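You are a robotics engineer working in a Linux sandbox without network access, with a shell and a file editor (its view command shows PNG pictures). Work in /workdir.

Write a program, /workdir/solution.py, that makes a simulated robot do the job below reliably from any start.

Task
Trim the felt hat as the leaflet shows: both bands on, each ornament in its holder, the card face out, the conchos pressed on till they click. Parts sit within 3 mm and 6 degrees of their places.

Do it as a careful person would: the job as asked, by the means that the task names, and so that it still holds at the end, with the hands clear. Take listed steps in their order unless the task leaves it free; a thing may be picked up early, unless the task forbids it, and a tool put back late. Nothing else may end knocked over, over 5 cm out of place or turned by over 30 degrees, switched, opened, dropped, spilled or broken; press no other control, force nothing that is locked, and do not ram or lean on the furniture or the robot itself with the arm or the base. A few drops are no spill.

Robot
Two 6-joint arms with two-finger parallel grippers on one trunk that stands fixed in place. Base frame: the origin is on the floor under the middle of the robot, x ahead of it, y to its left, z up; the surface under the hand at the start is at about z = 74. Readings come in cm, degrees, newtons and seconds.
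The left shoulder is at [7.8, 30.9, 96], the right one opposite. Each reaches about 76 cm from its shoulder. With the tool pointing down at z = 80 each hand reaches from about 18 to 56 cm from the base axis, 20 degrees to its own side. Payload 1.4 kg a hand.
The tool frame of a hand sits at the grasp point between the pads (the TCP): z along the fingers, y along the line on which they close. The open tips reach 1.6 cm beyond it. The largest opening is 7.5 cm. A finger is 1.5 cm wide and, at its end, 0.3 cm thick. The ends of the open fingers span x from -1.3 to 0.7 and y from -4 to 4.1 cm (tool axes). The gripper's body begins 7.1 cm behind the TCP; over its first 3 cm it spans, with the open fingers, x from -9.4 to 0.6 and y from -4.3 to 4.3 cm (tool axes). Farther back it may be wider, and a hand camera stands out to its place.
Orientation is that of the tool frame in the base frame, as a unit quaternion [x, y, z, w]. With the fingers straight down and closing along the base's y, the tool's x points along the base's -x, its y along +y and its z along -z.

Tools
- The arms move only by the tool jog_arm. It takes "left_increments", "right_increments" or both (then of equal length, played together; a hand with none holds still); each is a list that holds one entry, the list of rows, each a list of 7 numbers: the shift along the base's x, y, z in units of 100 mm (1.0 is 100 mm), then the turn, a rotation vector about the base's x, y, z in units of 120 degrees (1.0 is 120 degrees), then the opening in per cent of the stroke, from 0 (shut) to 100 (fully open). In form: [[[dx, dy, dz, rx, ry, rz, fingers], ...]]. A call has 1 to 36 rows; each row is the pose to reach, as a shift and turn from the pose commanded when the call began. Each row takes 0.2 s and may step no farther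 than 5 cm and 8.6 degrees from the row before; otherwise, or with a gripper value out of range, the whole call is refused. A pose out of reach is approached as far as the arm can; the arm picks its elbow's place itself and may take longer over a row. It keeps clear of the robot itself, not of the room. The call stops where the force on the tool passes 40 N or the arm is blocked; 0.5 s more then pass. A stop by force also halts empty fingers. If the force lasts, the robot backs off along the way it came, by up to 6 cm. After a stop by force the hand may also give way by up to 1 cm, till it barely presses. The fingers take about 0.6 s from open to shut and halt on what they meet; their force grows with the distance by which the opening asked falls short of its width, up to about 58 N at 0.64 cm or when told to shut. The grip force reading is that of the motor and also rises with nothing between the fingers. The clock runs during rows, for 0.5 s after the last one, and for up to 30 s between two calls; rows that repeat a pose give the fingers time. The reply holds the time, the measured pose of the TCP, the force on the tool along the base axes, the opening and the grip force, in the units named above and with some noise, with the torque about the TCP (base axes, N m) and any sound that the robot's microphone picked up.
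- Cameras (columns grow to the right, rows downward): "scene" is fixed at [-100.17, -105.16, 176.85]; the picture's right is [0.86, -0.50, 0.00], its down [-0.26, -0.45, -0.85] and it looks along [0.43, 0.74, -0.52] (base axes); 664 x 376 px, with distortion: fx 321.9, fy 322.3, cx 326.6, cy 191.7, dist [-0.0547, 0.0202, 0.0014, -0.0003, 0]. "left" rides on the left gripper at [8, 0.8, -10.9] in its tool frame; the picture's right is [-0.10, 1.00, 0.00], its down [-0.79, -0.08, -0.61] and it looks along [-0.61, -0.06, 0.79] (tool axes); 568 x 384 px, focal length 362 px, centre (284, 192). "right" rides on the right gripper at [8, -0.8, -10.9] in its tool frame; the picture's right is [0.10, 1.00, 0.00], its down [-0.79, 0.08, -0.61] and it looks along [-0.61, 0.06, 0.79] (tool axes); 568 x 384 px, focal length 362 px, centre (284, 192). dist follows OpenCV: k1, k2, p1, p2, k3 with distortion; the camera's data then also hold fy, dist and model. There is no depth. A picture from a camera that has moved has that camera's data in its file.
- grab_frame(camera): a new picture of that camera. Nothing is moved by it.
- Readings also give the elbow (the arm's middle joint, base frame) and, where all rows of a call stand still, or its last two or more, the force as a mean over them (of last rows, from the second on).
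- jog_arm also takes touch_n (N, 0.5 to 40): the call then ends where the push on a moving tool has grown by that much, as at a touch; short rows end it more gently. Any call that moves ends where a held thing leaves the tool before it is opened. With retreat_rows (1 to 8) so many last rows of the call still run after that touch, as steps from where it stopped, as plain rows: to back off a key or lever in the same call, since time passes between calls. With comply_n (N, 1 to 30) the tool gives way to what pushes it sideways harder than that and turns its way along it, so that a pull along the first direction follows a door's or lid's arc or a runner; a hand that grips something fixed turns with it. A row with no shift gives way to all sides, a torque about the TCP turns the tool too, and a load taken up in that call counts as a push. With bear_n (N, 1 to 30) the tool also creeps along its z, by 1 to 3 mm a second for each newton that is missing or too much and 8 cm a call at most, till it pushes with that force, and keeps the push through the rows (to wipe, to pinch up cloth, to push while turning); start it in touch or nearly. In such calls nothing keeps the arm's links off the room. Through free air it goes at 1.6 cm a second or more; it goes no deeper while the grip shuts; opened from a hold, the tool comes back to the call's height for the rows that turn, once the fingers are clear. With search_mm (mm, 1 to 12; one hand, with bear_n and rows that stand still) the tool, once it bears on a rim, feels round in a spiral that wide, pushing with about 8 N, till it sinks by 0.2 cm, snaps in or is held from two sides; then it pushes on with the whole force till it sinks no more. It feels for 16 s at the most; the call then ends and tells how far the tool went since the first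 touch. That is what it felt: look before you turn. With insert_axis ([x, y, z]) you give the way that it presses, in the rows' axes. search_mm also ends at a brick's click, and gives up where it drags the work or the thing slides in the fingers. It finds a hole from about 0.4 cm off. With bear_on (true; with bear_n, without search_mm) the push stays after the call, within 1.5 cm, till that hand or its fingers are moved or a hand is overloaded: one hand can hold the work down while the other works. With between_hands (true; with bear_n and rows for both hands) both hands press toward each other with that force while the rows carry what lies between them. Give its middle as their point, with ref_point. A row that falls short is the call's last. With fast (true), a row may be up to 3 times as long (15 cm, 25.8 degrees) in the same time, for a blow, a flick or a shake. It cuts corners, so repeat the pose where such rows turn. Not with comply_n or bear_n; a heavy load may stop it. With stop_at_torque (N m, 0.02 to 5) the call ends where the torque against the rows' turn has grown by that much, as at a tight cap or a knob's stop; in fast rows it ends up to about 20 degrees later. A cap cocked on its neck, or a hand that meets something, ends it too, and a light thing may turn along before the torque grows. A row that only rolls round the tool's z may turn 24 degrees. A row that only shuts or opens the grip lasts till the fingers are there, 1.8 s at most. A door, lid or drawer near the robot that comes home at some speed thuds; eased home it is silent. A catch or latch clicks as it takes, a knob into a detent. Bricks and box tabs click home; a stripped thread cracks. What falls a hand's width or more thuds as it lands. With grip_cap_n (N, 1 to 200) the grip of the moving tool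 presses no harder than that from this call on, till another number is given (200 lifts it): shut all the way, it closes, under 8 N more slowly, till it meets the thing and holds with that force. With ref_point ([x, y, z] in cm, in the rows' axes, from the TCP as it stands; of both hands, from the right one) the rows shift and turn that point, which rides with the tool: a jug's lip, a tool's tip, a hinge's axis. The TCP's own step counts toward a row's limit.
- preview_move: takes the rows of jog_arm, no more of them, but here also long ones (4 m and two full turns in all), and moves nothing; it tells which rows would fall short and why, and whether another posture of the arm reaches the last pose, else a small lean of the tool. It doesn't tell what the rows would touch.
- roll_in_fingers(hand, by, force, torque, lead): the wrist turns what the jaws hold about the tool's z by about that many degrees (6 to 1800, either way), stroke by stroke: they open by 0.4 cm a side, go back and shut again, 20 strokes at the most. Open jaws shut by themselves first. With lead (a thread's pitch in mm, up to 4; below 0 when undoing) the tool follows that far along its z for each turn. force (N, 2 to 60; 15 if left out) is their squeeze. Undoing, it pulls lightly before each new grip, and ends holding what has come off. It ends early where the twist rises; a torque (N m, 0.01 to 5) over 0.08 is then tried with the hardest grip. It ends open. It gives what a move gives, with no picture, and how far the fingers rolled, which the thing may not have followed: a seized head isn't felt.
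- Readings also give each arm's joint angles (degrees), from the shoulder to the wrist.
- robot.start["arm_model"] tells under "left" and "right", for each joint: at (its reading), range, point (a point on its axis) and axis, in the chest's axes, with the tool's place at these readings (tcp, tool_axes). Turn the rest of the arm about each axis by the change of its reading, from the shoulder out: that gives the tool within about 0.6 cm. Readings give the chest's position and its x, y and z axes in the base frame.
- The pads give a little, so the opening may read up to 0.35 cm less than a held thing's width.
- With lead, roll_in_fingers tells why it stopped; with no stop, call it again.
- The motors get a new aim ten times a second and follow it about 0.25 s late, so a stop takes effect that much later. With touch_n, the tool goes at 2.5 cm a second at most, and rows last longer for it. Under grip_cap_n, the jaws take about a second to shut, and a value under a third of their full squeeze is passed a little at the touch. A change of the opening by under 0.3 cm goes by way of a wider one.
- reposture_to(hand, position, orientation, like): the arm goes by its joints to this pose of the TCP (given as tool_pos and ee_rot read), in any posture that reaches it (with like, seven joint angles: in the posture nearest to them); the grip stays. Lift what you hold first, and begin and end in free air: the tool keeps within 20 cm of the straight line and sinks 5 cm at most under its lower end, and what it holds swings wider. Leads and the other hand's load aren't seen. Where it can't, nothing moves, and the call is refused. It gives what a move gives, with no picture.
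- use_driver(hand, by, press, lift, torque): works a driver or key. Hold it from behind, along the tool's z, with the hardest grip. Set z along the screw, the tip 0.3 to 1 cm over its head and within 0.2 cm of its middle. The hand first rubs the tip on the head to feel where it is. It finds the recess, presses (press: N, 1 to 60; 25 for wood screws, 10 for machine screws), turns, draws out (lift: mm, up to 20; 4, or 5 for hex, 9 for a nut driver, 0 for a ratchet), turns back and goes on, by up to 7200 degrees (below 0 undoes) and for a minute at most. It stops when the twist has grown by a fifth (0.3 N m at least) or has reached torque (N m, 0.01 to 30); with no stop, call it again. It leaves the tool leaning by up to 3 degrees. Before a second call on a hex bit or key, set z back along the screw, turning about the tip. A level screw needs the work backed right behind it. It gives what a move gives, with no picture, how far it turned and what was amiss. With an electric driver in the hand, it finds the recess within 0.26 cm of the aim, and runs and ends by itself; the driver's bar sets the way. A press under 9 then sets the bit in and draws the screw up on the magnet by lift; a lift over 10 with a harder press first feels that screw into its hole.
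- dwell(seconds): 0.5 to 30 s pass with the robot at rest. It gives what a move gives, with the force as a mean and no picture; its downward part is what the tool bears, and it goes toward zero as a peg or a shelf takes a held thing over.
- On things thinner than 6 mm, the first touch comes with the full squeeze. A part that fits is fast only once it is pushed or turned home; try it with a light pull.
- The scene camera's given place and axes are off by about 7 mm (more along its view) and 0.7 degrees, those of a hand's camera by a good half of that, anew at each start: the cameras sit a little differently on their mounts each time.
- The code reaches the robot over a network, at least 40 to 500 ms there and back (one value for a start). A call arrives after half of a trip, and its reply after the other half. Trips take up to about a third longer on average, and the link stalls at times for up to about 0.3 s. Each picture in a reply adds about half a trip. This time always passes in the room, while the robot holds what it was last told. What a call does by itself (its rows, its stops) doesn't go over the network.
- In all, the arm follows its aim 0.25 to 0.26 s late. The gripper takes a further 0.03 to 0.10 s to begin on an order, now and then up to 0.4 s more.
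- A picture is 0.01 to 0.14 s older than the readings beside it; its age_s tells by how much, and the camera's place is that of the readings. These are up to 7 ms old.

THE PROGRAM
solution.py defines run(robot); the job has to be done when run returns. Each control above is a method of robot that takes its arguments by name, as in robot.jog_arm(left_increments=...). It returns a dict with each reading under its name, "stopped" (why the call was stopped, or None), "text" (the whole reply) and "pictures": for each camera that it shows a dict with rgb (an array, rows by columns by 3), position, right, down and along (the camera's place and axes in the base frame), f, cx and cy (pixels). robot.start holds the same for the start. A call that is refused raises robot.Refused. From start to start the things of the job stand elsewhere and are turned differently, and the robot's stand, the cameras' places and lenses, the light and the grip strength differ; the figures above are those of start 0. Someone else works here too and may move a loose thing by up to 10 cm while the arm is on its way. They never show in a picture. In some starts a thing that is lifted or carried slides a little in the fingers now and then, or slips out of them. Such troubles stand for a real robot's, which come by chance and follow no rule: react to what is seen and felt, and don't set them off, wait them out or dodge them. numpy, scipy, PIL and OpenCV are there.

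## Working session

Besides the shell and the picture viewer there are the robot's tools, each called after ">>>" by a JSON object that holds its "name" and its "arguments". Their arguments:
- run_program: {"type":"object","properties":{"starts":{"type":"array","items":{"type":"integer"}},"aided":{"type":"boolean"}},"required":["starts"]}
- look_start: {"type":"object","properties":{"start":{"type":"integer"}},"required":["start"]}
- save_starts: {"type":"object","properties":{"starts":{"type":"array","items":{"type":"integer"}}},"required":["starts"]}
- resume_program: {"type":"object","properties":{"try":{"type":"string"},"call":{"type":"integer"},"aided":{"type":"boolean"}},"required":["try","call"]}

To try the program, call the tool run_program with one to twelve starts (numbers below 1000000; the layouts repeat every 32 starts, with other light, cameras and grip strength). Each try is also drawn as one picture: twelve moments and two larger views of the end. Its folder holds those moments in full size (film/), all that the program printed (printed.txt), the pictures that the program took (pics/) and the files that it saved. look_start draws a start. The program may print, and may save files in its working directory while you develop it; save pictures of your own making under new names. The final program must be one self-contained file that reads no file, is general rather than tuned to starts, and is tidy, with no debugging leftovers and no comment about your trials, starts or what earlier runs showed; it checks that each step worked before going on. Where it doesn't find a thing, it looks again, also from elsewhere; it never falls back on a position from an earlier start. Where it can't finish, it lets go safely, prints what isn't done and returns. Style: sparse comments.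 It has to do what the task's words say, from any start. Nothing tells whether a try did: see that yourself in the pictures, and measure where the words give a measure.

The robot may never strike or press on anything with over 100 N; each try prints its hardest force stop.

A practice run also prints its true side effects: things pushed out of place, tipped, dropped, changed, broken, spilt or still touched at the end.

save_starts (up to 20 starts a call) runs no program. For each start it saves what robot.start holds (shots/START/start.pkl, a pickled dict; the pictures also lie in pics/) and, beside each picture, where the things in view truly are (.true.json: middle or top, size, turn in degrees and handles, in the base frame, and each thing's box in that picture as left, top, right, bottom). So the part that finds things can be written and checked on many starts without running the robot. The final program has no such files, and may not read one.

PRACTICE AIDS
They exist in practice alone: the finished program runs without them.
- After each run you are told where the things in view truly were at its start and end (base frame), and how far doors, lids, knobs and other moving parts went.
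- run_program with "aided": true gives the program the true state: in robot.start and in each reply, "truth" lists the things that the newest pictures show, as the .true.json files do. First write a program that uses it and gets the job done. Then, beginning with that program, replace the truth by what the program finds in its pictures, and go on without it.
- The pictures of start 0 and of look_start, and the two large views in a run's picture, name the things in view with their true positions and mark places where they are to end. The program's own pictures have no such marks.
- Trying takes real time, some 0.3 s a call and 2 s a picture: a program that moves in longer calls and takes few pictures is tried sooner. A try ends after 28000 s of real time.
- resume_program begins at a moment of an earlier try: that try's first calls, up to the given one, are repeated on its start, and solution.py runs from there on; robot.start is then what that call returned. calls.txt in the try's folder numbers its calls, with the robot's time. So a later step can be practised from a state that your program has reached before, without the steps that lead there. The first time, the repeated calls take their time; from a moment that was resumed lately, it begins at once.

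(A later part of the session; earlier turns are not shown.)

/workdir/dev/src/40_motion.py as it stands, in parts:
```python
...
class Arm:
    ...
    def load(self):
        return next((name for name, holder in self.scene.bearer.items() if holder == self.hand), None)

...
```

```bash
cd /workdir; cat dev/src/50_job.py
```

```text
# ---------------------------------------------------------------- the job

REST = {'left': aim((25, 44, 101)), 'right': aim((25, -44, 101))}
SURVEY = {'left': ((27, 30, 100, 0, -5), (30, 36, 98, -50, 0), (27, 22, 100, 55, 0), (36, 36, 98, -100, 0),
                   (34, 16, 98, -60, 0), (32, 10, 101, -20, 8)),
          'right': ((27, -36, 100, 0, -5), (32, -26, 98, -70, 0), (30, -52, 98, 40, 0), (36, -32, 98, 90, 0),
                    (27, -16, 101, 10, 0), (36, -22, 101, 25, 10))}
SIDES = {'feather board': 'left', 'leather band': 'left', 'pick board': 'right', 'bead band': 'right', 'hat': 'right'}
SWEEP = [('left', *view) for view in ((28, 36, 98, 15, -5), (40, 24, 100, 0, 5), (36, 36, 98, -90, -5), (34, 22, 98, 95, -5),
                                      (40, 38, 100, 0, 12), (38, 10, 100, -10, 5), (42, 26, 98, -105, 0), (44, 28, 98, 80, 0),
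                                      (30, 14, 98, -100, 0))]
SWEEP += [('right', *view) for view in ((30, -16, 98, 100, 0), (40, -18, 100, 30, 0), (28, -40, 98, 0, -5), (34, -26, 98, -80, 0),
                                        (40, -40, 100, 0, 8))]
ORDER = ('card', *CONCHOS, 'star', 'heart', 'daisy', 'flower', 'red', 'teal', 'pheasant')
FRONT = -90
ANY_YAW = np.arange(-180, 180, 10)
LOOSE = (1.0, 1.0, 0.3, 1.5, 1.5, 5)


def tip_grasp(point, yaw, pitch):
    """The tool pose that has the fingertips' lowest part at this point."""
    return aim(point, yaw, pitch) @ shift(-0.05 - 0.55 * np.clip(pitch / 15, -1, 1), 0, -1.42)


def tilt_of(T):
    return np.degrees(np.arccos(min(T[2, 2], 1)))


class Job:
    def __init__(self, robot):
        self.robot, self.scene = robot, Scene()
        self.arms = {hand: Arm(robot, self.scene, hand) for hand in HANDS}
        self.done, self.troubles, self.vouched = [], {}, set()
        self.tip = self.out = self.twist = None

    def use(self, hand):
        """An arm to work with; the other one goes out of its way."""
        for other, arm in self.arms.items():
            if other != hand and np.linalg.norm(gap(arm.tool, REST[other])[:3]) > 6:
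                arm.travel(REST[other])
        return self.arms[hand]

    def holder(self, name):
        return self.arms.get(self.scene.bearer.get(name))

    def seat(self, name):
        bearer, pose = SEATS[name]
        return self.scene[bearer] @ pose

    def misfit(self, name):
        return gap(inv(self.seat(name)) @ self.scene[name], np.eye(4))

    def rank(self, arm, options, skip=(), tips=0):
        """Of the options (cost, tool poses, opening, result), the cheapest that is within reach and free: (cost, result) or None."""
        reachable, ranked = [], []
        for cost, poses, opening, result in options:
            joints = list(itertools.takewhile(lambda q: slack(q) > 2, map(arm.joints_for, poses)))
            if len(joints) == len(poses):
                spare, folds = min(map(slack, joints)), [q[2] for q in joints]
                strain = max(0, 12 - spare) / 6 + max(0, max(folds) - 125) / 10 + max(0, 45 - min(folds)) / 20
                reachable.append((cost + strain, joints, poses, opening, result))
        for cost, joints, poses, opening, result in sorted(reachable, key=lambda option: option[0]):
            if sum(option[0] < cost for option in ranked) >= 12:
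                break
            room = arm.clearance(joints, opening, None, skip, tips).min()
            if room > -0.3:
                ranked.append((cost + 6 * max(0, 0.6 - room), poses, result))
        for cost, poses, result in sorted(ranked, key=lambda option: option[0])[:12]:
            if all(map(arm.allows, poses)):
                return cost, result

    def take(self, arm, name, grasp, out, opening, width):
        """Close in on a thing against the way out, by sight, and shut the fingers on it. Returns how far the grasp is off."""
        scene = self.scene

        def place(distance):
            return scene[name] @ shift(*distance * unit(out)) @ grasp

        def look():
            seen, mark = arm.look(), scene.bearer[name] or name
            trace('take', name, seen)
            if not (seen[name][0] or seen[mark][0] or seen[mark][1] < 12 or mark in self.vouched):
                raise Moved(mark)

        clear = np.linalg.norm(out)
        arm.travel(place(clear + 2 * (slack(arm.joints_for(place(clear + 2))) > 3)), opening)
        look()
        arm.slide(place(clear))
        arm.settle(place(clear), tolerance=0.2, tries=2)
        look()
        arm.slide(place(0.25))
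        arm.settle(place(0), tries=2)
        arm.look()
        arm.settle(place(0), tries=3)
        off, arm.origin = gap(inv(arm.tool) @ place(0), np.eye(4)), arm.tool
        arm.set_fingers(0, grip_cap_n=30)
        arm.set_fingers(0, grip_cap_n=200)
        arm.grip = arm.opening
        trace('grip', name, arm.grip, off)
        if abs(arm.grip - width) > 0.1 + 0.15 * width:
            arm.set_fingers(opening)
            arm.slide(place(clear))
            raise Moved(name)
        return off

    def recheck(self, arm):
        """Look at the hat again, allowing for what a touch may have moved."""
        scene = self.scene
        marks = [name for name in scene.bearer if 'hat' in scene.chain(name)]
        scene.doubt('hat', (0.02, 0.02, 0, 0, 0, 0.05))
        if 'leather band' in marks:
            scene.doubt('leather band', (0.01, 0.01, 0, 0, 0, 0.15))
        seen = arm.look()
        if not any(seen[mark][0] for mark in marks):
            scene.doubt('hat', (0.4, 0.4, 0, 0, 0, 1.5))
            seen.update({mark: scene.track(mark, arm.picture) for mark in marks[::-1]})
            found, expected = np.sum([seen[mark] for mark in marks], 0)
            if not found and expected > 12 and 'hat' not in self.vouched:
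                raise Moved('hat')
        trace('look', arm.load, seen)

    def refit(self, arm):
        """Fit the held thing to the last picture: as it was, or slid in the fingers if that fits clearly better."""
        scene, name, trials = self.scene, arm.load, []
        pivot = inv(scene.value[name])[:3, 3]
        slid = (0.2, 0.2, 0.2, 1, 1, 0) if name in CONCHOS else (0.25, 0.1, 0.25, 2, 5, 2)
        for spread, worth in (((0.02, 0.01, 0.02, 0.1, 0.2, 0.1), 1.25), (slid, 1)):
            trial = scene.copy()
            trial.doubt(name, spread, pivot)
            trials.append((worth * trial.track(name, arm.picture)[0], trial))
        found, trial = max(trials, key=lambda trial: trial[0])
        trace('refit', name, [count for count, _ in trials], gap(trial.value[name], scene.value[name]))
        if found:
            scene.adopt(trial)

    # ------------------------------------------------------------ finding things

    def glance(self, arm, x, y, z, yaw, pitch):
        arm.travel(aim((x, y, z), yaw, pitch), STROKE)
        arm.look()
        self.scene.track('fingers', arm.picture)
        return arm.picture

    def find(self, name, centre, radius, yaws, pictures=(), spread=LYING):
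        """Locate a thing in these pictures or, failing that, in new ones from other sides."""
        pictures, turns = list(pictures), [0, 45, -45, 80, -80]
        while len(pictures) < 2 or not self.scene.locate(name, pictures[-5:], centre, radius, yaws, spread):
            if not turns:
                raise Failed(f'the {name} is not to be found')
            arm = self.use('left' if centre[1] > 3 else 'right')
            arm = next((other for other in self.arms.values() if other.load), arm)
            yaw = arm.bearing(centre) + turns.pop(0)
            if self.use(arm.hand).view(centre, (yaw, yaw - 15, yaw + 15), 32, 36, list(KINDS), 94) is not None:
                pictures.append(arm.picture)
        trace('found', name, self.scene[name][:3, 3], heading(self.scene[name]))

    def find_again(self, name):
        """Search round the place where a thing was. If it still lies there, later pictures need not prove it."""
        before = self.scene[name]
        x, y, yaws = *before[:2, 3], heading(before) + np.arange(-42, 43, 7)
        if name in ('leather band', 'bead band'):
            self.find(name, np.array([x, y, TABLE + (0.7 if name == 'leather band' else 1.5)]), 14, ANY_YAW, spread=(1, 1, 0.6, 2, 2, 5))
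        else:
            self.find(name, np.array([x, y, TABLE]), 14, yaws)
        if name == 'hat' and 'leather band' in self.done:
            self.scene.doubt('hat', (0.2, 0.2, 0, 0, 0, 6))
            self.view_band(next((arm for arm in self.arms.values() if arm.load), self.arms['right']), 0, 'leather band')
        elif name == 'hat' and 'hat' in self.done:
            self.find_studs()
        if np.linalg.norm((self.scene[name] - before)[:2, 3]) < 1.2:
            self.vouched.add(name)

    def survey(self):
        scene, pictures = self.scene, {}
        for hand, side, board, band, z in (('left', 1, 'feather board', 'leather band', 0.8), ('right', -1, 'pick board', 'bead band', 2)):
            arm = self.use(hand)
            pictures[hand] = [self.glance(arm, *view) for view in SURVEY[hand][:4]]
            self.find(board, np.array([36, 31 * side - 9, TABLE]), 18, FRONT + np.arange(-36, 37, 6), pictures[hand])
            for name, (rack, x) in RACKS.items():
                if rack == board:
                    scene.put(name, shift(x, 11.78, 0.8), (0.06, 0.06, 0.02, 2.5, 2.5, 4), board)
            self.find(band, carry(scene[board], (0, -4, z)), 16, ANY_YAW, pictures[hand], LOOSE)
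            pictures[hand] += [self.glance(arm, *view) for view in SURVEY[hand][4:]]
        between = (scene['feather board'] + scene['pick board'])[:3, 3] / 2
        self.find('hat', between + (5, 0, 0), 16, ANY_YAW, pictures['left'][4:5] + pictures['right'][3:])
        scene.locate('leaflet', [pictures['left'][5], *pictures['right'][4:]], np.array([68, between[1], TABLE]), 12, FRONT + np.arange(-24, 25, 4))
        trace('leaflet', 'leaflet' in scene and (scene['leaflet'][:3, 3], heading(scene['leaflet'])))

    def find_studs(self):
        """The studs tell how the hat is turned."""
        scene = self.scene
        for side in (0, 180, 90, -90):
            there = scene['hat'] @ turn('z', side)
            studs = carry(there, (13.5, 0, 0.5))
            arm = self.use('left' if studs[1] > 3 else 'right')
            yaws = sorted(arm.bearing(studs) + np.arange(-90, 91, 30), key=lambda yaw: abs(wrap(yaw - heading(there) - 180)))
            scene.doubt('hat', (0.1, 0.1, 0, 0, 0, 4))
            seen = arm.view(studs, yaws, 15, 24, (), 88)
            if seen is None:
                continue
            marks = scene.stud_marks(arm.picture)
            trace('studs', marks.max(), marks.argmax(), seen)
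            if marks.max() > 0.075:
                scene.put('hat', scene['hat'] @ turn('z', marks.argmax()), (0.3, 0.3, 0.02, 0.05, 0.05, 1))
                scene.track('hat', arm.picture)
                return
            if not seen['hat'][0] and 'hat' not in self.vouched:
                raise Moved('hat')
        raise Failed('the studs are not to be found')

    # ------------------------------------------------------------ the hat

    def hat_strokes(self, spot):
        """Ways to turn the hat to the front, with two fingertips pressed on the flat part of its brim."""
        hat, options = self.scene['hat'], []
        left = gap(flat(*spot, FRONT), hat)
        left[:3] *= min(1, abs(left[5]) / 20 / (np.linalg.norm(left[:3]) + 0.1))
        for part in {min(1, most / abs(left[5])) for most in (95, 60, 45, 30, 15)}:
            for angle, way in itertools.product((-30, -10, 10, 30, 150, 165, 180, 195, 210), (90, -90)):
                x, y = 13.55 * np.cos(np.radians(angle)), 12.2 * np.sin(np.radians(angle))
                for pitch in (0, 20):
                    grasp = tip_grasp((x, y, curl(y)), angle + way, pitch)
                    poses = [moved(hat, left * k) @ grasp for k in np.linspace(0, part, int(abs(left[5]) * part / 10) + 3)]
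                    options.append((pitch / 30 - abs(left[5]) * part / 15, [*poses[::2], poses[-1], shift(z=4) @ poses[0]], 3.4, poses))
        return options

    def turn_hat(self):
        """Turn the hat on the spot till its holder side is toward the robot."""
        scene = self.scene
        self.find_studs()
        spot = scene['hat'][:3, 3]
        for _ in range(8):
            if abs(wrap(heading(scene['hat']) - FRONT)) < 9:
                return
            options = self.hat_strokes(spot)
            plans = [(*plan, hand) for hand, arm in self.arms.items() if (plan := self.rank(arm, options, ['hat'], 0.5))]
            if not plans:
                raise Failed('no hand can turn the hat')
            _, poses, hand = min(plans, key=lambda plan: plan[0])
            arm, planned = self.use(hand), scene['hat']
            arm.travel(shift(z=4) @ poses[0], 3.4)
            self.recheck(arm)
            poses = [shift(*(scene['hat'] - planned)[:3, 3]) @ T for T in poses]
            grasp = inv(scene['hat']) @ poses[0]
            arm.slide(shift(z=1) @ poses[0])
            arm.settle(shift(z=0.8) @ poses[0], tolerance=0.2)
            arm.drag(poses, 7)
            expected = arm.tool @ inv(grasp)
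            trace('stroke', hand, heading(scene['hat']), heading(expected), expected[:2, 3])
            scene.put('hat', flat(*expected[:2, 3], TABLE, heading(expected)), (2, 2, 0.02, 0.05, 0.05, 10))
            arm.withdraw(4 * UP)
            self.find('hat', scene['hat'][:3, 3], 8, heading(scene['hat']) + np.arange(-70, 71, 7))
            self.find_studs()
        raise Failed('the hat does not turn')

    # ------------------------------------------------------------ the bands

    def band_grasps(self, name):
        """Grasps across the band; the leather's wall leans inward, and the fingers lean with it."""
        ring, lean = (oval(9.85, 8.49, 1.5, 30), 6) if name == 'leather band' else (oval(9.97, 8.6, -0.55, 30), 0)
        return [(abs(pitch - 5) / 30, flat(*P, np.degrees(np.arctan2(T[1], T[0]))) @ turn('x', -lean) @ tip_grasp((0, 0, 0), way, pitch))
                for P, T in zip(*ring) for way in (0, 180) for pitch in (-10, 5, 20, 32)]

    def band_seats(self, name):
        return [self.seat(name) @ turn('z', spin) for spin in ((0,) if name == 'leather band' else (0, 180))]

    def lift_band(self, name):
        scene, plans = self.scene, []
        grasps, top = self.band_grasps(name), 13.3 - SEATS[name][1][2, 3]
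        options = [(cost, [scene[name] @ grasp, shift(z=4) @ scene[name] @ grasp, *(seat @ shift(z=z) @ grasp for z in (top - 5, top))],
                    (2.2, 2.2, 0.5, 0.5), grasp)
                   for cost, grasp in grasps for seat in self.band_seats(name)]
        for hand, arm in self.arms.items():
            if plan := self.rank(arm, options, (), 0.3):
                plans.append((*plan, hand))
        if not plans:
            raise Failed(f'no hand can bring the {name} to the hat')
        _, grasp, hand = min(plans, key=lambda plan: plan[0])
        arm, width = self.use(hand), 0.33 if name == 'leather band' else 0.68
        trace('plan', name, hand, grasp[:3, 3], heading(grasp), tilt_of(grasp @ DOWN), [plan[0] for plan in plans])
        off = self.take(arm, name, grasp, 2.6 * UP, 2.4, width)
        scene.put(name, screw(off * (1, 0, 1, 0, 1, 0)) @ inv(grasp), (0.15, 0.15, 0.15, 2, 2, 2), hand, grasp[:3, 3])
        arm.withdraw(4 * UP)
        arm.look()
        self.refit(arm)

    def lower_band(self, arm, name):
        """Lower the band over the crown till the inner finger has no more room; from there it slides home."""
        scene, rest = self.scene, SEATS[name][1][2, 3]
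        seats = [seat for seat in self.band_seats(name) if slack(arm.joints_for(seat @ shift(z=13.3 - rest) @ inv(scene.value[name]))) > 0.5]
        if not seats:
            raise Failed('the hat is out of reach')
        spin = min((inv(self.seat(name)) @ seat for seat in seats), key=lambda T: -slack(arm.joints_for(self.seat(name) @ T @ shift(z=6) @ inv(scene.value[name]))))

        def goal(z):
            held = scene.value[name]
            outward = unit(inv(held)[:3, 3] * (1, 1, 0)) * (0.25 if z < 9 else 0)
            return self.seat(name) @ spin @ shift(*outward + (0, 0, z - rest)) @ inv(held), held[:3, 3]

        arm.travel(goal(13.3)[0])
        self.recheck(arm)
        self.refit(arm)
        heights = np.arange(8, rest, -0.2)
        room = arm.clearance([arm.joints_for(goal(z)[0]) for z in heights], arm.grip + 0.3)
        lowest = heights[max(np.argmax(np.r_[room, -1] < 0) - 1, 0)]
        for z in (12.2, 9.5, lowest + 1.2):
            arm.slide(goal(z)[0], pace=0.4)
            arm.settle(*goal(z), 0.15, 2)
            self.recheck(arm)
            self.refit(arm)
        arm.settle(*goal(lowest), 0.15, 2)
        trace('release', name, lowest, self.misfit(name))
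        arm.set_fingers(arm.grip + 0.6)
        scene.put(name, SEATS[name][1] @ spin, (0.12, 0.12, 0.4, 1.5, 1.5, 3), 'hat')
        scene.doubt('hat', (0.3, 0.3, 0, 0, 0, 1))
        arm.slide(arm.tool @ shift(z=-2.5), pace=0.4)
        arm.withdraw((11 - lowest) * UP)

    def view_band(self, arm, angle, name):
        """Look at the hat's holder side. Returns how many of a band's edge points were found."""
        point = carry(self.scene['hat'] @ turn('z', angle), (0, -9, 2.5))
        seen = self.use(arm.hand).view(point, arm.bearing(point) + np.array([0, 20, -20, 40, -40]), 40, 24, list(SEATS))
        trace('check', name, seen, self.misfit(name))
        return seen[name][0] if seen else 0

    def check_band(self, arm, name):
        scene, found = self.scene, sum(self.view_band(arm, angle, name) for angle in (-35, 35))
        pose, rest = scene.value[name], SEATS[name][1][2, 3]
        if not found or abs(pose[2, 3] - rest) > 0.3 or tilt_of(pose) > 2:
            raise Failed(f'the {name} is not seated')
        scene.put(name, flat(*pose[:2, 3], rest, heading(pose)), (0.08, 0.08, 0.02, 0.1, 0.1, 0.8), 'hat')
        scene.track(name, arm.picture)

    def fit_band(self, name):
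        if not self.holder(name):
            self.lift_band(name)
        arm = self.holder(name)
        self.lower_band(arm, name)
        self.check_band(arm, name)
```

```bash
cd /workdir; cat dev/src/55_ornament.py
```

```text
    # ------------------------------------------------------------ the card, the picks, the feathers and the flower

    def ornament_grasps(self, name):
        """Grasps as (cost, tool pose, width, way out): on the faces, or on the edges of a feather that stands far off."""
        kind = KINDS[name]
        if name == 'flower':
            return [(abs(pitch) / 40, aim((0, 0, 10.5), yaw, pitch), 2, 2.3 * UP) for yaw in range(0, 181, 30) for pitch in range(-20, 41, 10)]
        best, downs = 28 * (name == 'card'), (1.5, 3.5, 5.5) if name in FEATHERS else (0.8,)
        faces = [(abs(pitch - best) / 40 + k / 3, aim((0, 0, kind.length - down), yaw, pitch), 2 * kind.depth, (down + 1.8) * UP)
                 for k, down in enumerate(downs) for yaw in (0, 180) for pitch in range(-20, 41, 5)]
        edges = [(2.5, aim((0, 0, kind.length - down), 90, pitch), 2.3, np.array([0, -3.0, 0])) for down in (6.3, 4.5) for pitch in (15, 22, 30)]
        return faces + edges * (name in FEATHERS)

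    def plan_ornament(self, arm, name):
        """A grasp with which the camera sees both the foot and its holder. A stem may go in twisted, and be turned afterwards."""
        scene, seat, options = self.scene, self.seat(name), []
        for cost, grasp, width, out in self.ornament_grasps(name):
            eye = grasp @ MOUNT[arm.hand]
            slant = np.degrees(np.arccos(unit(eye[:3, 3])[2]))
            if arm.picture.project(inv(eye)[:3, 3])[1] < 22:
                continue
            cost += (max(0, 19 - slant) / 4 + max(0, slant - 30) / 8) * (name in TUBES)
            for twist in (0, 20, -20, 40, -40, 60, -60) if name in TUBES else (0,):
                there = seat @ turn('z', twist)
                mouth = carry(seat, (0, 0, 2.6 if name in TUBES else 1.6))
                if scene.clear_line(carry(there, eye[:3, 3] + 2.5 * UP), mouth, list(SEATS), 0.3):
                    places = [scene[name] @ shift(*d) for d in (0 * UP, 4 * UP, out)]
                    places += [there @ shift(z=z) for z in (0, 2.5, 5.2)] + [seat, seat @ shift(*out)]
                    options.append((cost + abs(twist) / 30, [T @ grasp for T in places], width + 0.7, (grasp, width, out, twist)))
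        return self.rank(arm, options, [name])

    def sight_ornament(self, arm, name, bearer, pose, spread):
        """Whether an ornament stands at this place, as seen from the front or else from the sides."""
        scene, kind = self.scene, KINDS[name]
        for side in (0, 30, -30):
            scene.put(name, pose, spread, bearer, 2 * UP)
            yaws = heading(scene[bearer]) + 90 + side + np.array([0, 20, -20, 40, -40])
            seen = arm.view(carry(scene[name], 0.6 * kind.length * UP), yaws, 54, 23, [name])
            trace('sight', name, seen, self.misfit(name))
            if seen and seen[name][0]:
                return True
            if seen and seen[bearer][1] > 15 and not seen[bearer][0] and bearer not in self.vouched:
                raise Moved(bearer)
        return False

    def lift_ornament(self, arm, name):
        scene, (board, x) = self.scene, RACKS[name]
        stuck = scene.bearer[name] == 'leather band' and name == 'card'
        if not (stuck and self.sight_ornament(arm, name, 'leather band', SEATS[name][1] @ shift(z=0.7), (0.7, 0.1, 0.5, 3, 20, 3))):
            taken = scene.bearer[name] != board
            if not self.sight_ornament(arm, name, board, shift(x, 11.78, 0.8), (0.1, 0.1, 0.02, 2.5, 2.5, 4)) and taken:
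                scene.forget(name)
                raise Lost(f'the {name} has fallen')
        plan = self.plan_ornament(arm, name)
        if not plan:
            raise Failed(f'the {arm.hand} hand cannot bring the {name} to its holder')
        grasp, width, self.out, self.twist = plan[1]
        trace('plan', name, plan[0], heading(grasp), tilt_of(grasp @ DOWN), grasp[2, 3], self.twist)
        off = self.take(arm, name, grasp, self.out, width + 2.2, width)
        aside = scene[scene.bearer[name]][:3, :3] @ (-0.25 * scene.value[name][0, 3], -4.5, 0)
        spread = (0.1, 0.1, 0.1, 2, 2, 2.5) if width > 1 else (0.12, 0.04, 0.1, 0.7, 2, 0.6)
        slip = screw(off * ((1, 0, 1, 0, 1, 1) if width > 1 else (1, 0, 1, 0, 1, 0)))
        held = slip @ inv(grasp), spread, arm.hand, grasp[:3, 3]
        scene.put(name, *held)
        arm.withdraw(4.2 * scene[name][:3, 2])
        arm.withdraw(aside, 0.6)
        arm.look()
        if name == 'card':
            scene.track(name, arm.picture)
        else:
            self.tip = Tip(scene, name, arm.picture, *held)
            trace('tip', name, self.tip.pixel, self.tip.score(arm.picture).ravel()[self.tip.belief.argmax()])

    def fit_ornament(self, name):
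        scene, arm = self.scene, self.use(SIDES[RACKS[name][0]])
        if not arm.load:
            self.lift_ornament(arm, name)
        (self.pocket if name == 'card' else self.thread)(arm, name)
        trace('release', name, self.misfit(name))
        arm.set_fingers(arm.grip + 0.9)
        scene.put(name, SEATS[name][1], LYING, 'leather band')
        arm.withdraw(scene[name][:3, :3] @ (self.out + 1.2 * unit(self.out)))
        if not self.sight_ornament(arm, name, 'leather band', SEATS[name][1], (0.12, 0.12, 0.15, 3, 3, 4)) or tilt_of(scene[name]) > 11:
            raise Failed(f'the {name} is not seated')

    def sight_line(self, arm):
        """The way from the held thing's foot to the camera, for each cm of height, in the thing's frame."""
        eye = (inv(self.scene.value[arm.load]) @ MOUNT[arm.hand])[:3, 3]
        return eye / eye[2]

    def thread(self, arm, name):
        """Lead a stem along the line of sight into its tube. If it lands on the rim, learn the rim's height and try again."""
        scene, mouth, fault = self.scene, 2.55, 0

        def tip():
            return carry(inv(self.seat(name)) @ scene[name], fault * self.sight_line(arm)) - mouth * UP

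        def astray():
            return np.linalg.norm(tip()[:2]) > 0.45

        def goal(z, peck=(0, 0), twist=self.twist):
            held, lean = scene.value[name] @ shift(*fault * self.sight_line(arm)), self.sight_line(arm) * (1, 1, 0)
            aside = peck[0] * unit(lean) + peck[1] * np.cross(unit(lean), UP) + lean * min(z, 1) * (z > -0.3)
            return self.seat(name) @ turn('z', twist) @ shift(*aside + (0, 0, mouth + z)) @ inv(held), held[:3, 3]

        def sink(depth, peck=(0, 0)):
            """Push down in steps for as long as the stem follows."""
            stalls = 0
            while (before := tip()[2]) > depth and stalls < 2 and not (before > -0.5 and astray()):
                arm.nudge(*goal(max(min(before, 0) - 0.6 - 0.3 * stalls, 0.05 - mouth), peck), free=False)
                stalls += tip()[2] > before - 0.15
            return tip()[2] <= depth

        outward = scene['leather band'][:3, :3] @ unit(SEATS[name][1][:3, 3] * (1, 1, 0))
        for k, peck in enumerate(((0, 0), (0, 0), (0.15, 0), (-0.1, 0), (0, 0), (0, 0.13), (0, -0.13), (0.28, 0), (-0.25, 0))):
            if k % 4 == 0:
                for move, z, distance in ((arm.slide if k else arm.travel, 2.6, 1.6), (arm.slide, 1.4, 1.2)):
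                    move(shift(*distance * outward) @ goal(z)[0])
                    self.recheck(arm)
                    self.tip.update(arm.picture)
                    trace('tip', name, self.tip.pixel, self.tip.score(arm.picture).ravel()[self.tip.belief.argmax()])
                arm.slide(goal(1.0)[0])
            arm.settle(*goal(0.55, peck), 0.12, 3)
            self.recheck(arm)
            arm.settle(*goal(0.35, peck), 0.07, 3)
            arm.nudge(*goal(-0.2, peck), free=False)
            entered = sink(-0.85, np.multiply(peck, 0.5))
            trace('peck', name, peck, fault, tip())
            if entered:
                self.recheck(arm)
                trace('in', name, tip())
                if not astray() and (sink(0.4 - mouth) or tip()[2] < 0.75 - mouth):
                    break
            elif abs(tip()[2]) < 0.6:
                fault = np.clip(fault - 0.6 * tip()[2], -0.45, 0.45)
            arm.withdraw(max(0.7 - tip()[2], 0.5) * UP)
        else:
            raise Failed(f'the {name} does not go into its holder')
        if self.twist:
            for twist in np.linspace(self.twist, 0, abs(self.twist) // 10 + 1)[1:]:
                arm.follow([arm.joints_for(goal(0.25 - mouth, twist=twist)[0])], free=False)
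            self.recheck(arm)
            arm.nudge(*goal(0.15 - mouth, twist=0), free=False)

    def pocket(self, arm, name):
        """Dip one corner of the card into the pocket, slide it to the end wall, and right the card as it sinks."""
        scene, mouth, back_wall = self.scene, 1.54, 0.65
        side = np.sign(self.sight_line(arm)[0])

        def corners():
            """The near and the far corner, from the place where the end wall meets the mouth."""
            P = carry(inv(self.seat(name)) @ scene[name], [(-1.9 * side, 0, 0), (1.9 * side, 0, 0)])
            return P * (side, 1, 1) + (1.99, 0, -mouth)

        def goal(x, y, z, tilt=12):
            corner = scene.value[name] @ shift(-1.9 * side)
            return self.seat(name) @ shift(side * (x - 1.99), y, mouth + z) @ turn('y', -side * tilt) @ inv(corner), corner[:3, 3]

        def correct(axis, by):
            """A touch tells what the picture cannot: how far off the card is along the line of sight."""
            way = self.sight_line(arm) + (1.9 * side / 12, 0, 0)
            scene.value[name] = scene.value[name] @ shift(*way * np.clip(by / abs(way[axis]), -0.45, 0.45))

        arm.travel(goal(1.2, -0.5, 2.4)[0])
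        self.recheck(arm)
        if name in self.troubles:
            self.refit(arm)
        arm.settle(*goal(0.8, -0.5, 1.1), 0.15, 3)
        self.recheck(arm)
        for back in (0.1, 0.15, 0, 0.28, 0.1, -0.1, 0.2):
            arm.settle(*goal(0.8, -0.35, 0.4), 0.12, 3)
            self.recheck(arm)
            arm.settle(*goal(0.7, back, 0.25), 0.07, 3)
            for z in (-0.3, -0.65, -0.9):
                if corners()[0, 2] > -0.42:
                    arm.nudge(*goal(0.6, back, z), free=False)
            trace('dip', name, corners())
            if corners()[0, 2] < -0.3:
                for x in (0.05, -0.35):
                    arm.nudge(*goal(x, 0, -0.45, 9), free=False)
                    self.recheck(arm)
                    trace('slid', name, corners())
                    if corners()[0, 0] > x + 0.25:
                        break
                correct(0, -0.7 * corners()[0, 0])
                for z, tilt in ((-0.8, 7), (-1.05, 4), (-1.35, 0)):
                    if corners()[1, 2] > -0.55:
                        arm.nudge(*goal(0, 0, z, tilt), free=False)
                        trace('sink', name, corners())
                if corners()[1, 2] < -0.5:
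                    break
            else:
                correct(2, 0.8 * (back_wall * (corners()[0, 2] > 0.15) - corners()[0, 2]))
            arm.nudge(*goal(0.4, 0, 0.45), free=False)
        else:
            raise Failed('the card does not go into its pocket')
        self.recheck(arm)
        for _ in range(3):
            if corners()[:, 2].max() > 0.35 - mouth:
                arm.nudge(*goal(0.09, 0, 0.05 - mouth, 0), free=False)
        if corners()[:, 2].max() > 0.7 - mouth:
            raise Failed('the card sticks in its pocket')
        for _ in range(3):
            # The seated card is a handle by which to turn the band square on the hat.
            askew = heading(scene.value['leather band'])
            if abs(askew) > 1.5:
                T, point = goal(0.09, 0, 0.2 - mouth, 0)
                arm.nudge(scene['hat'] @ turn('z', -askew - 0.5 * np.sign(askew)) @ inv(scene['hat']) @ T, point, False)
                for band in ('leather band', 'bead band'):
                    scene.doubt(band, (0.03, 0.03, 0, 0, 0, 0.5 * abs(askew)))
                self.recheck(arm)
                trace('square', askew, heading(scene.value['leather band']), tru('leather band'), tru('hat'))
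```

```bash
cd /workdir; cat dev/src/60_concho.py
```

```text
    # ------------------------------------------------------------ the conchos

    def concho_rests(self, eye, ray):
        """The poses in which a concho could rest with its stone on this ray: flat, or leaning on a board's rim."""
        def stone(z):
            return eye + ray * (TABLE + z - eye[2]) / ray[2]

        boards = [self.scene[board] for board in ('feather board', 'pick board')]
        rests = [shift(*stone(1.0)[:2], TABLE)]
        for board in boards:
            local = carry(inv(board), stone(1.35))[:2]
            outside = np.abs(local) - (12.5, 15)
            if outside.max() < 0.6:
                rests = [shift(*stone(1.86)[:2], TABLE + 0.86)]
            if -0.3 < outside.max() < 2.2:
                away = heading(board) + np.degrees(np.arctan2(*(np.sign(local) * (outside == outside.max()))[::-1]))
                rests.append(flat(*stone(1.4), away) @ turn('y', 25) @ shift(z=-1))
        return rests

    def spot_conchos(self, picture):
        """Add the conchos that a picture shows and that are not known yet."""
        scene = self.scene
        scene.advance(picture.hand, picture.q)
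        camera = scene.camera(picture.hand)
        for u, radius in picture.turquoise_spots():
            ray = carry(camera, np.r_[(u - picture.centre) / picture.focal, 1]) - camera[:3, 3]
            depth = (TABLE + 1.3 - camera[2, 3]) / min(ray[2], -0.1)
            point, free = camera[:3, 3] + depth * ray, [name for name in CONCHOS if name not in scene]
            known = [name for name in CONCHOS if name in scene and np.linalg.norm(scene[name][:2, 3] - point[:2]) < 2.2]
            if not free or known or not 0.32 < radius * depth / picture.focal < 0.75 or not scene.clear_line(camera[:3, 3], point + UP, margin=0.3):
                continue
            trials = []
            for pose in self.concho_rests(camera[:3, 3], ray):
                trial = scene.copy()
                trial.put(free[0], pose, (0.25, 0.25, 0.1, 1, 4, 0.01) if tilt_of(pose) > 5 else (0.25, 0.25, 0.03, 0.2, 0.2, 0.01))
                trials.append((trial.track(free[0], picture)[0], trial))
            found, trial = max(trials, key=lambda trial: trial[0])
            trace('spot', point, radius * depth / picture.focal, [trial[0] for trial in trials])
            if found >= KINDS[free[0]].enough:
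                scene.adopt(trial)

    def find_conchos(self, views):
        for hand, *view in views:
            if all(name in self.scene for name in CONCHOS):
                break
            self.spot_conchos(self.glance(self.use(hand), *view))

    def inspect_concho(self, name):
        """Look at a concho from close by and from two sides, and settle how it rests."""
        scene, pictures = self.scene, []
        point = carry(scene[name], UP)
        arm = self.use('left' if point[1] > 0 else 'right')
        for side in (35, -35):
            if arm.view(point, arm.bearing(point) + side * np.array([1, 0.5, 1.7, 0, 2.3]), 32, 19, [name]) is not None:
                pictures.append(arm.picture)
        scene.forget(name)
        trials = []
        for picture in pictures:
            scene.advance(arm.hand, picture.q)
            camera = scene.camera(arm.hand)
            for u, _ in picture.turquoise_spots():
                ray = carry(camera, np.r_[(u - picture.centre) / picture.focal, 1]) - camera[:3, 3]
                for pose in self.concho_rests(camera[:3, 3], ray):
                    if np.linalg.norm(pose[:2, 3] - point[:2]) < 2.5:
                        trial = scene.copy()
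                        trial.put(name, pose, (0.25, 0.25, 0.12, 1.5, 5, 0.01) if tilt_of(pose) > 5 else (0.25, 0.25, 0.03, 0.2, 0.2, 0.01))
                        trials.append((sum(trial.track(name, other)[0] for other in [picture] + [p for p in pictures if p is not picture]), trial))
        found, trial = max(trials, key=lambda trial: trial[0], default=(0, None))
        trace('inspect', name, [(count, round(tilt_of(trial[name]))) for count, trial in trials], trial and trial[name][:3, 3], tc(point))
        if found < KINDS[name].enough * max(len(pictures), 1):
            raise Failed('a concho is not where it was')
        scene.adopt(trial)

    def rim_grasp(self, arm, name, place, pitch, opening):
        """The best grasp with this pitch round a concho at a place: (cost, grasp) or None."""
        grasps = [tip_grasp((0, 0, 0.2), yaw, pitch) for yaw in range(0, 360, 15)]
        options = [(abs(pitch) / 25, [place @ shift(z=z) @ grasp for z in (0, 4.2)], opening, grasp) for grasp in grasps]
        return self.rank(arm, options, [name], 0.55)

    def plan_carry(self, arm, name, start, end, steepest=20):
        """The cheapest way (cost, grasp at the start) to carry a concho between two places, or None."""
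        plans = []
        for pitch in (0, 10, -10, 20, -20, 30, -30, 38):
            if abs(pitch) > steepest or (plans and abs(pitch) / 12.5 > min(plan[0] for plan in plans)):
                break
            taking = self.rim_grasp(arm, name, start, pitch, 3.9)
            leaving = taking and self.rim_grasp(arm, name, end, pitch, 3.3)
            if leaving:
                plans.append((taking[0] + leaving[0], taking[1]))
        return min(plans, key=lambda plan: plan[0], default=None)

    def relay_places(self, name):
        """Flat free places, those that suit both arms first."""
        P = np.array([(x, y, z) for x in range(26, 56, 2) for y in range(-20, 28, 2) for z in (TABLE, TABLE + 0.86)])
        rings = np.r_[oval(1.8, 1.8, -0.1, 8)[0], oval(3, 3, 1.6, 12)[0], oval(2.6, 2.6, 0.6, 12)[0]]
        d = self.scene.distance(P[:, None] + rings, [name])
        P = P[(d[:, :8] < 0).all(1) & (d[:, 8:] > 0.5).all(1)]
        far = np.max([np.linalg.norm((P - BASE[hand])[:, :2], axis=1) for hand in HANDS], 0)
        cost = np.maximum(far, 44) - 1.5 * np.minimum(self.scene.distance(P + 8 * UP, [name], 7), 7)
        return [shift(*p) for p in P[np.argsort(cost)][:60:3]]

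    def lift_concho(self, arm, name, grasp):
        off = self.take(arm, name, grasp, 2.2 * UP, 4.2, 2.3)
        self.scene.put(name, screw(off * (1, 0, 1, 0, 1, 0)) @ inv(grasp), (0.1, 0.1, 0.1, 1.5, 1.5, 0.01), arm.hand)
        arm.withdraw(3 * UP)
        arm.look()
        self.refit(arm)

    def held_plan(self, arm, name, place):
        """The best turn in which a held concho can be brought to a place: (cost, yaw) or None."""
        options = [(0, [place @ flat(0, 0, z, yaw) @ inv(self.scene.value[name]) for z in (0, 3.2)], 3.3, yaw) for yaw in range(0, 360, 10)]
        return self.rank(arm, options, [name], 0.55)

    def plan_fetch(self, name, start):
        """A way (cost, grasp, hand) to take up a concho from this place and set it down near the hat, or None."""
        for hand in sorted(HANDS, key=lambda hand: np.linalg.norm(start[:3, 3] - BASE[hand])):
            arm = self.arms[hand]
            if self.plan_carry(arm, name, start, start, 40):
                plans = [plan for place in self.relay_places(name)[:12:3] if (plan := self.plan_carry(arm, name, start, place, 40))]
                if plans:
                    return *min(plans, key=lambda plan: plan[0]), hand

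    def drag_ends(self, name):
        """Near places to which a concho can slide over the free table, and where a hand can grasp it."""
        start, ends = self.scene[name][:3, 3], []
        for length, angle in itertools.product((5, 8, 11, 14, 18), np.radians(range(0, 360, 15))):
            end = start + length * np.array([np.cos(angle), np.sin(angle), 0])
            way = np.linspace(start, end, 12)[2:, None] + oval(1.5, 1.5, 0.7, 10)[0]
            if (end[0] > 23 and min(np.linalg.norm((end - base)[:2]) for base in BASE.values()) < 57
                    and self.scene.distance(way, [name]).min() > 0.3 and self.plan_fetch(name, shift(*end))):
                ends.append(end)
                if len(ends) == 3:
                    break
        return ends

    def drag_concho(self, name):
        """Slide a concho that no hand can grasp, with the shut fingertips on its stone."""
        scene, options = self.scene, []
        start, tips = scene[name][:3, 3], np.r_[FINGER[:2, :3], FINGER[:2, :3] * (1, -1, 1)]
        for end in self.drag_ends(name):
            for yaw, lean, spin in itertools.product(range(0, 360, 20), (10, 20, 30, 40, 48, 55), range(0, 360, 20)):
                R = turn('z', yaw) @ turn('y', -lean) @ turn('z', spin) @ DOWN
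                touch = shift(*1.1 * UP - min(carry(R, tips), key=lambda tip: tip[2]) - 0.2 * unit(end - start)) @ R
                poses = [shift(*p) @ touch for p in (start + 2.5 * UP, start, end)]
                options.append((lean / 20 + np.linalg.norm(end - start) / 10, poses, 0, (touch, end - start)))
        plans = [(*plan, hand) for hand, arm in self.arms.items() if (plan := self.rank(arm, options, [name]))]
        if not plans:
            raise Failed('a concho is out of reach')
        _, (touch, way), hand = min(plans, key=lambda plan: plan[0])
        trace('plan drag', name, hand, [plan[0] for plan in plans], way, tilt_of(touch @ DOWN))
        arm = self.use(hand)

        def place(height, part=0):
            return shift(*scene[name][:3, 3] + height * UP + part * way) @ touch

        arm.travel(place(2.5), 0)
        for height in (2.5, 1.2, 0.6):
            arm.settle(place(height), 1.3 * UP, 0.15, 3)
            seen = arm.look()
            trace('over', name, seen, scene[name][:3, 3], tc(scene[name][:3, 3]))
            if seen[name][1] > 15 and not seen[name][0] and height > 2:
                raise Moved(name)
        arm.settle(place(0.5), 1.3 * UP)
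        arm.drag([place(0, part) for part in np.linspace(0, 1, int(np.linalg.norm(way) / 2) + 2)], 4)
        scene.put(name, shift(*(arm.tool - touch)[:2, 3], TABLE))
        arm.withdraw(4 * UP)
        self.inspect_concho(name)

    def take_concho(self, name, stud):
        """Take up a concho: with the right hand if that can carry it straight to its stud."""
        scene = self.scene
        if name not in scene:
            self.find_conchos(SWEEP)
        if name not in scene:
            raise Failed('a concho is not to be found')
        self.inspect_concho(name)
        for _ in range(3):
            direct = tilt_of(scene[name]) < 5 and self.plan_carry(self.arms['right'], name, scene[name], stud)
            plan = (*direct, 'right') if direct and direct[0] < 5 else self.plan_fetch(name, scene[name])
            if plan:
                trace('fetch', name, plan[0], plan[2], tilt_of(plan[1] @ DOWN))
                return self.lift_concho(self.use(plan[2]), name, plan[1])
            self.drag_concho(name)
        raise Failed('a concho is out of reach')

    def relay(self, arm, name, stud):
        """Set the held concho down where the right hand can take it to its stud."""
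        scene, plans = self.scene, []
        for place in self.relay_places(name):
            first = self.held_plan(arm, name, place)
            second = first and self.plan_carry(self.arms['right'], name, place, stud)
            if second:
                plans.append((first[0] + second[0], place, first[1]))
            if len(plans) > 3 or (plans and plans[-1][0] < 1):
                break
        if not plans:
            raise Failed('there is no place to set a concho down')
        cost, place, yaw = min(plans, key=lambda plan: plan[0])
        trace('relay', name, cost, arm.hand, place[:3, 3])
        arm.travel(place @ flat(0, 0, 2.5, yaw) @ inv(scene.value[name]))
        arm.look()
        self.refit(arm)
        arm.slide(place @ flat(0, 0, -0.1, yaw) @ inv(scene.value[name]), pace=0.3, free=False)
        arm.set_fingers(3.4)
        scene.put(name, shift(*scene[name][:2, 3], place[2, 3]), (0.3, 0.3, 0.03, 0.2, 0.2, 0.01))
        arm.withdraw(4 * UP)
        if not arm.look()[name][0]:
            self.inspect_concho(name)

    def press_concho(self, arm, name, stud):
        scene = self.scene
        plan = self.held_plan(arm, name, scene['hat'] @ stud)
        if not plan:
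            raise Failed('the stud is out of reach')

        def goal(z, aside=(0, 0)):
            return scene['hat'] @ stud @ flat(*aside, z, plan[1]) @ inv(scene.value[name]), scene.value[name][:3, 3]

        def astray(aside):
            x, y, z = (inv(scene['hat'] @ stud) @ scene[name])[:3, 3]
            return z > 0.3 and np.hypot(x - aside[0], y - aside[1]) > 0.16

        arm.travel(goal(3.2)[0])
        self.recheck(arm)
        self.refit(arm)
        arm.settle(*goal(1.8), 0.15, 3)
        self.recheck(arm)
        self.refit(arm)
        arm.heard = ''
        for aside in [(0, 0)] * 4 + [(0.15, 0), (-0.15, 0), (0, 0.15), (0, -0.15)]:
            arm.settle(*goal(1, aside), 0.1, 3)
            self.recheck(arm)
            self.refit(arm)
            arm.settle(*goal(0.8, aside), 0.06, 4)
            for z in np.arange(0.15, -3, -0.5):
                arm.nudge(*goal(z, aside), free=False)
                trace('press', z, carry(inv(scene['hat'] @ stud), scene[name][:3, 3]), arm.reply[arm.hand + '_wrist_force'], arm.heard, tc(scene[name][:3, 3], 'hat'))
                if arm.heard or astray(aside) or arm.reply[arm.hand + '_wrist_force'][2] > 20:
                    break
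            if 'snap' in arm.heard or 'click' in arm.heard:
                break
            arm.nudge(*goal(1, aside), free=False)
        else:
            raise Failed('a concho does not click on')
        arm.nudge(*goal(0), free=False)
        arm.set_fingers(3.3)
        scene.put(name, stud @ turn('z', plan[1]), (0.05, 0.05, 0.05, 0.5, 0.5, 0.01), 'hat')
        arm.withdraw(4 * UP)
        arm.look()
        trace('check', name, arm.seen, tc(scene[name][:3, 3], 'hat'))

    def fit_concho(self, name):
        """A concho that is held steeply, or that would not click, is first set down and taken anew."""
        scene, right = self.scene, self.arms['right']
        stud, stale = shift(*STUDS[CONCHOS.index(name)], 0.6), self.holder(name)
        if not stale:
            self.take_concho(name, scene['hat'] @ stud)
        if stale or not right.load or tilt_of(inv(scene.value[name]) @ DOWN) > 24 or not self.held_plan(right, name, scene['hat'] @ stud):
            self.relay(self.use(self.holder(name).hand), name, scene['hat'] @ stud)
            plan = self.plan_carry(self.use('right'), name, scene[name], scene['hat'] @ stud)
            if not plan:
                raise Failed('a concho is out of reach')
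            self.lift_concho(right, name, plan[1])
        self.press_concho(right, name, stud)
```

```bash
cd /workdir; cat dev/load.py; cat dev/ed.py; python3 - <<'E'
import pickle,numpy as np
L=pickle.load(open('tmp/layouts.pkl','rb'))
for n in sorted(L):
    tr,C=L[n]
    f=lambda k: '(%.0f,%.0f,%.0f)'%(*tr[k]['centre'][:2],tr[k]['yaw']) if k in tr else '-'
    print(n,'hat',f('western felt hat'),'fb',f('feather board'),'pb',f('hat pick board'),'leaf',f('hat trimming leaflet'),' '.join('(%.0f,%.0f%s)'%(*c['centre'][:2],'t' if c['tilt']>5 else '') for c in C))
E
```

```text
import sys,pickle,glob,time,os
_src=''.join(open(f).read() for f in sorted(glob.glob('/workdir/dev/src/[0-9]*.py'))); open('/workdir/tmp/all.py','w').write(_src); exec(compile(_src,'/workdir/tmp/all.py','exec'))
np.set_printoptions(precision=2,suppress=True,linewidth=200)
TRUE={'hat':'western felt hat','leather band':'leather hat band','bead band':'turquoise bead hat band','feather board':'feather board','pick board':'hat pick board','leaflet':'hat trimming leaflet',
 'pheasant':'barred pheasant feather','teal':'teal feather','red':'red feather','flower':'dried button flower','star':'star hat pick','heart':'heart hat pick','daisy':'daisy hat pick','card':'small playing card'}
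def readq(r,h): return inverse(h,frame(Rotation.from_quat(r[h+'_ee_rot']).as_matrix(),r[h+'_tool_pos']))
def oldlog(f,n=None):
    st,L=pickle.load(open(f,'rb')); S=[e for e in L if e['kind']=='shot'][:n]; tr={}
    for r in [st]+[e['g'] for e in S]:
        for t in r.get('truth',[]): tr[t['name'] if 'concho' not in t['name'] else ('concho',)+tuple(t['centre'])]=t
    return st,[Picture(e['h'],e['g']['pictures'][e['h']],readq(e['r'],e['h']),e['r'][e['h']+'_grip_width']) for e in S],tr
def truepose(n,tr):
    t=tr[TRUE[n]]; T=flat(*t['centre'][:2],{'leather band':74.8,'bead band':76}.get(n,74),t['yaw'])
    return T@shift(y=0.45) if n=='leather band' else T
def overlay(sc,p,k=2,names=None):
    I=cv2.resize(np.clip(p.rgb,0,255).astype(np.uint8),None,fx=k,fy=k,interpolation=cv2.INTER_CUBIC)
    for n in names or sc.bearer:
        eye=sc.eye(n,p.hand); E=sc.in_view(n,p,eye)
        if not len(E): continue
        u,nn,_=sight(E,eye,p); o,s=p.find_edges(E,u,nn,2,.65*(n=='hat'))
        for a,ok in zip(u,(s>.1)&(abs(o)<.9)): cv2.circle(I,tuple(np.rint((a+.5)*k-.5).astype(int)),1,(0,255,0) if ok else (255,0,255),-1)
    return I
def tile(ims,cols,out='/workdir/tmp/a.png'):
    ims=list(ims); ims+=[0*ims[0]]*(-len(ims)%cols); cv2.imwrite(out,np.vstack([np.hstack(ims[i:i+cols]) for i in range(0,len(ims),cols)])[...,::-1])
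import json
from PIL import Image
def shots(run):
    """the logged looks of a run: dicts with .pic (Picture), .sc (Scene without cov)"""
    L=pickle.load(open(f'/workdir/runs/{run}/log.pkl','rb'))
    grabs=[e['n'] for e in L['log'] if e['name']=='grab_frame']
    files=sorted(f for f in glob.glob(f'/workdir/runs/{run}/pics/*.png') if not os.path.basename(f).startswith('000_'))
    files.sort(key=lambda f:int(os.path.basename(f).split('_')[0])); files=dict(zip(grabs,files[-len(grabs):]))
    out=[]
    for s in L['shots']:
        f=files[s['n']]; j=json.load(open(f[:-4]+'.json')); rgb=np.array(Image.open(f).convert('RGB'))
        k=lambda *a: next(j[x] for x in a if x in j)
        s['data']=dict(rgb=rgb,f=k('f','fx'),cx=j['cx'],cy=j['cy']); s['file']=os.path.basename(f)[:-4]
        s['pic']=Picture(s['hand'],s['data'],s['q'],s['opening']); sc=Scene(); sc.__dict__.update(s['scene']); sc.bearer=s['scene'].get('bearer',s['scene'].get('holder'))
        if 'cov' not in s['scene']: sc.cov=np.zeros((6*len(sc.slot),)*2)
        s['sc']=sc; s['tr']={t['name']:t for t in s.get('truth') or []}; out.append(s)
    return out,L
def rectify(s,T,xr,zr,k=40,grid=True):
    """picture on the plane y=0 of frame T"""
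    x,z=np.meshgrid(np.arange(xr[0],xr[1],1/k),np.arange(zr[1],zr[0],-1/k))
    u=s['pic'].project(carry(inv(s['sc'].camera(s['hand']))@T,np.stack([x,0*x,z],-1))).astype(np.float32)
    I=cv2.remap(s['data']['rgb'],u[...,0],u[...,1],cv2.INTER_CUBIC)
    if grid:
        for a in range(int(np.ceil(xr[0])),int(np.ceil(xr[1]))):
            for b in range(int(np.ceil(zr[0])),int(np.ceil(zr[1]))):
                cv2.circle(I,(int(round((a-xr[0])*k)),int(round((zr[1]-b)*k))),1,(0,255,0),-1)
        for b in range(int(np.ceil(zr[0])),int(np.ceil(zr[1]))): cv2.putText(I,str(b),(0,int((zr[1]-b)*k)+4),0,.4,(255,255,255),1)
    return I
def edit(f,*pairs):
    f='/workdir/'+f; s=open(f).read()
    for a,b in pairs:
        assert a in s,a
        s=s.replace(a,b)
    open(f,'w').write(s)
def between(f,a,b,new):
    f='/workdir/'+f; s=open(f).read(); i=s.index(a); j=s.index(b,i) if b else len(s)
    open(f,'w').write(s[:i]+new+s[j:])
0 hat (39,-17,90) fb (38,13,-90) pb (38,-49,-88) leaf (71,-21,-104) (26,27) (65,11) (60,10)
1 hat (48,-8,-88) fb (43,24,-95) pb (40,-42,-85) leaf (77,-11,-84) (59,21t) (75,17) (71,23)
2 hat (42,-9,-90) fb (38,22,-92) pb (36,-41,-94) leaf (72,-7,-87) (41,43) (46,26) (51,44)
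3 hat (36,-14,-90) fb (31,18,-95) pb (32,-47,-81) leaf (64,-14,-87) (53,19) (50,9) (28,17)
4 hat (39,-5,-87) fb (32,28,-90) pb (33,-36,-91) leaf (68,-6,-89) (39,49) (57,27) (62,27)
5 hat (38,-8,-87) fb (32,26,-96) pb (31,-41,-96) leaf (67,-9,-95) (57,31) (28,26) (57,19)
6 hat (38,-14,-90) fb (32,17,-91) pb (31,-45,-92) leaf (66,-12,-92) (61,24) (40,7) (64,14)
7 hat (38,-7,-90) fb (32,23,-90) pb (33,-40,-94) leaf (67,-11,-86) (36,44) (26,40) (48,34t)
8 hat (42,-4,-90) fb (37,29,-90) pb (36,-35,-86) leaf (72,-6,-98) (55,28) (43,47) (23,-1)
9 hat (39,-10,-88) fb (32,21,-91) pb (32,-41,-90) leaf (67,-8,-91) (45,42) (54,27) (18,-8)
10 hat (38,-9,-90) fb (30,22,-92) pb (33,-41,-81) leaf (67,-9,-93) (30,43) (51,22) (20,-2)
11 hat (35,-5,5) fb (32,28,-90) pb (30,-35,-91) leaf (67,-3,-98) (29,33) (43,44) (49,40)
12 hat (48,-9,-87) fb (41,25,-98) pb (42,-40,-91) leaf (76,-10,-94) (52,37t) (28,1) (59,18)
13 hat (48,-4,-90) fb (40,31,-90) pb (42,-35,-88) leaf - (59,34) (29,-14) (37,25)
14 hat (36,-10,-91) fb (32,24,-86) pb (33,-41,-86) leaf (67,-9,-94) (41,12) (48,27t) (47,34t)
15 hat (43,-14,-90) fb (38,18,-90) pb (38,-45,-92) leaf - (32,35) (53,11t)
16 hat (37,-4,-90) fb (31,28,-89) pb (32,-36,-93) leaf - (52,34) (46,40t) (34,45)
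17 hat (42,-4,-90) fb (37,28,-87) pb (37,-36,-87) leaf (70,-5,-91) (40,42t) (58,28) (24,-5)
18 hat (41,-20,-89) fb (36,12,-90) pb (36,-50,-88) leaf - (56,7) (46,29) (54,0)
19 hat (42,-9,-90) fb (37,22,-92) pb (36,-40,-88) leaf - (34,27) (33,41) (62,29)
20 hat (43,-21,-4) fb (42,13,-90) pb (42,-51,-90) leaf (78,-16,-88) (36,27) (62,-1) (50,-2)
21 hat (45,-8,178) fb (41,22,-90) pb (43,-39,-93) leaf - (52,39) (68,24) (62,20)
22 hat (48,-14,-90) fb (42,18,-86) pb (43,-45,-88) leaf - 
23 hat (42,-13,-88) fb (38,18,-90) pb (36,-46,-82) leaf - (45,36) (50,35)
24 hat (47,-18,-93) fb (41,15,-93) pb (41,-50,-87) leaf - 
25 hat (48,-13,-90) fb (42,21,-91) pb (43,-46,-94) leaf (77,-17,-93) (29,-7) (70,15) (28,-15)
26 hat (48,-14,-90) fb (41,17,-90) pb (42,-46,-85) leaf - (46,35) (51,35)
27 hat (42,-19,-90) fb (37,15,-82) pb (37,-51,-83) leaf - (63,15) (53,6)
28 hat (38,-14,-90) fb (31,17,-90) pb (33,-46,-85) leaf - (41,37) (65,12)
29 hat (39,1,-91) fb (32,33,-94) pb (30,-30,-88) leaf - (55,33) (54,28)
30 hat (44,-10,-87) fb (38,23,-90) pb (35,-42,-88) leaf (73,-8,-87) (45,40) (38,43) (24,7)
31 hat (36,-9,-89) fb (31,26,-97) pb (33,-40,-89) leaf - (41,38t) (40,12t) (38,17)
```

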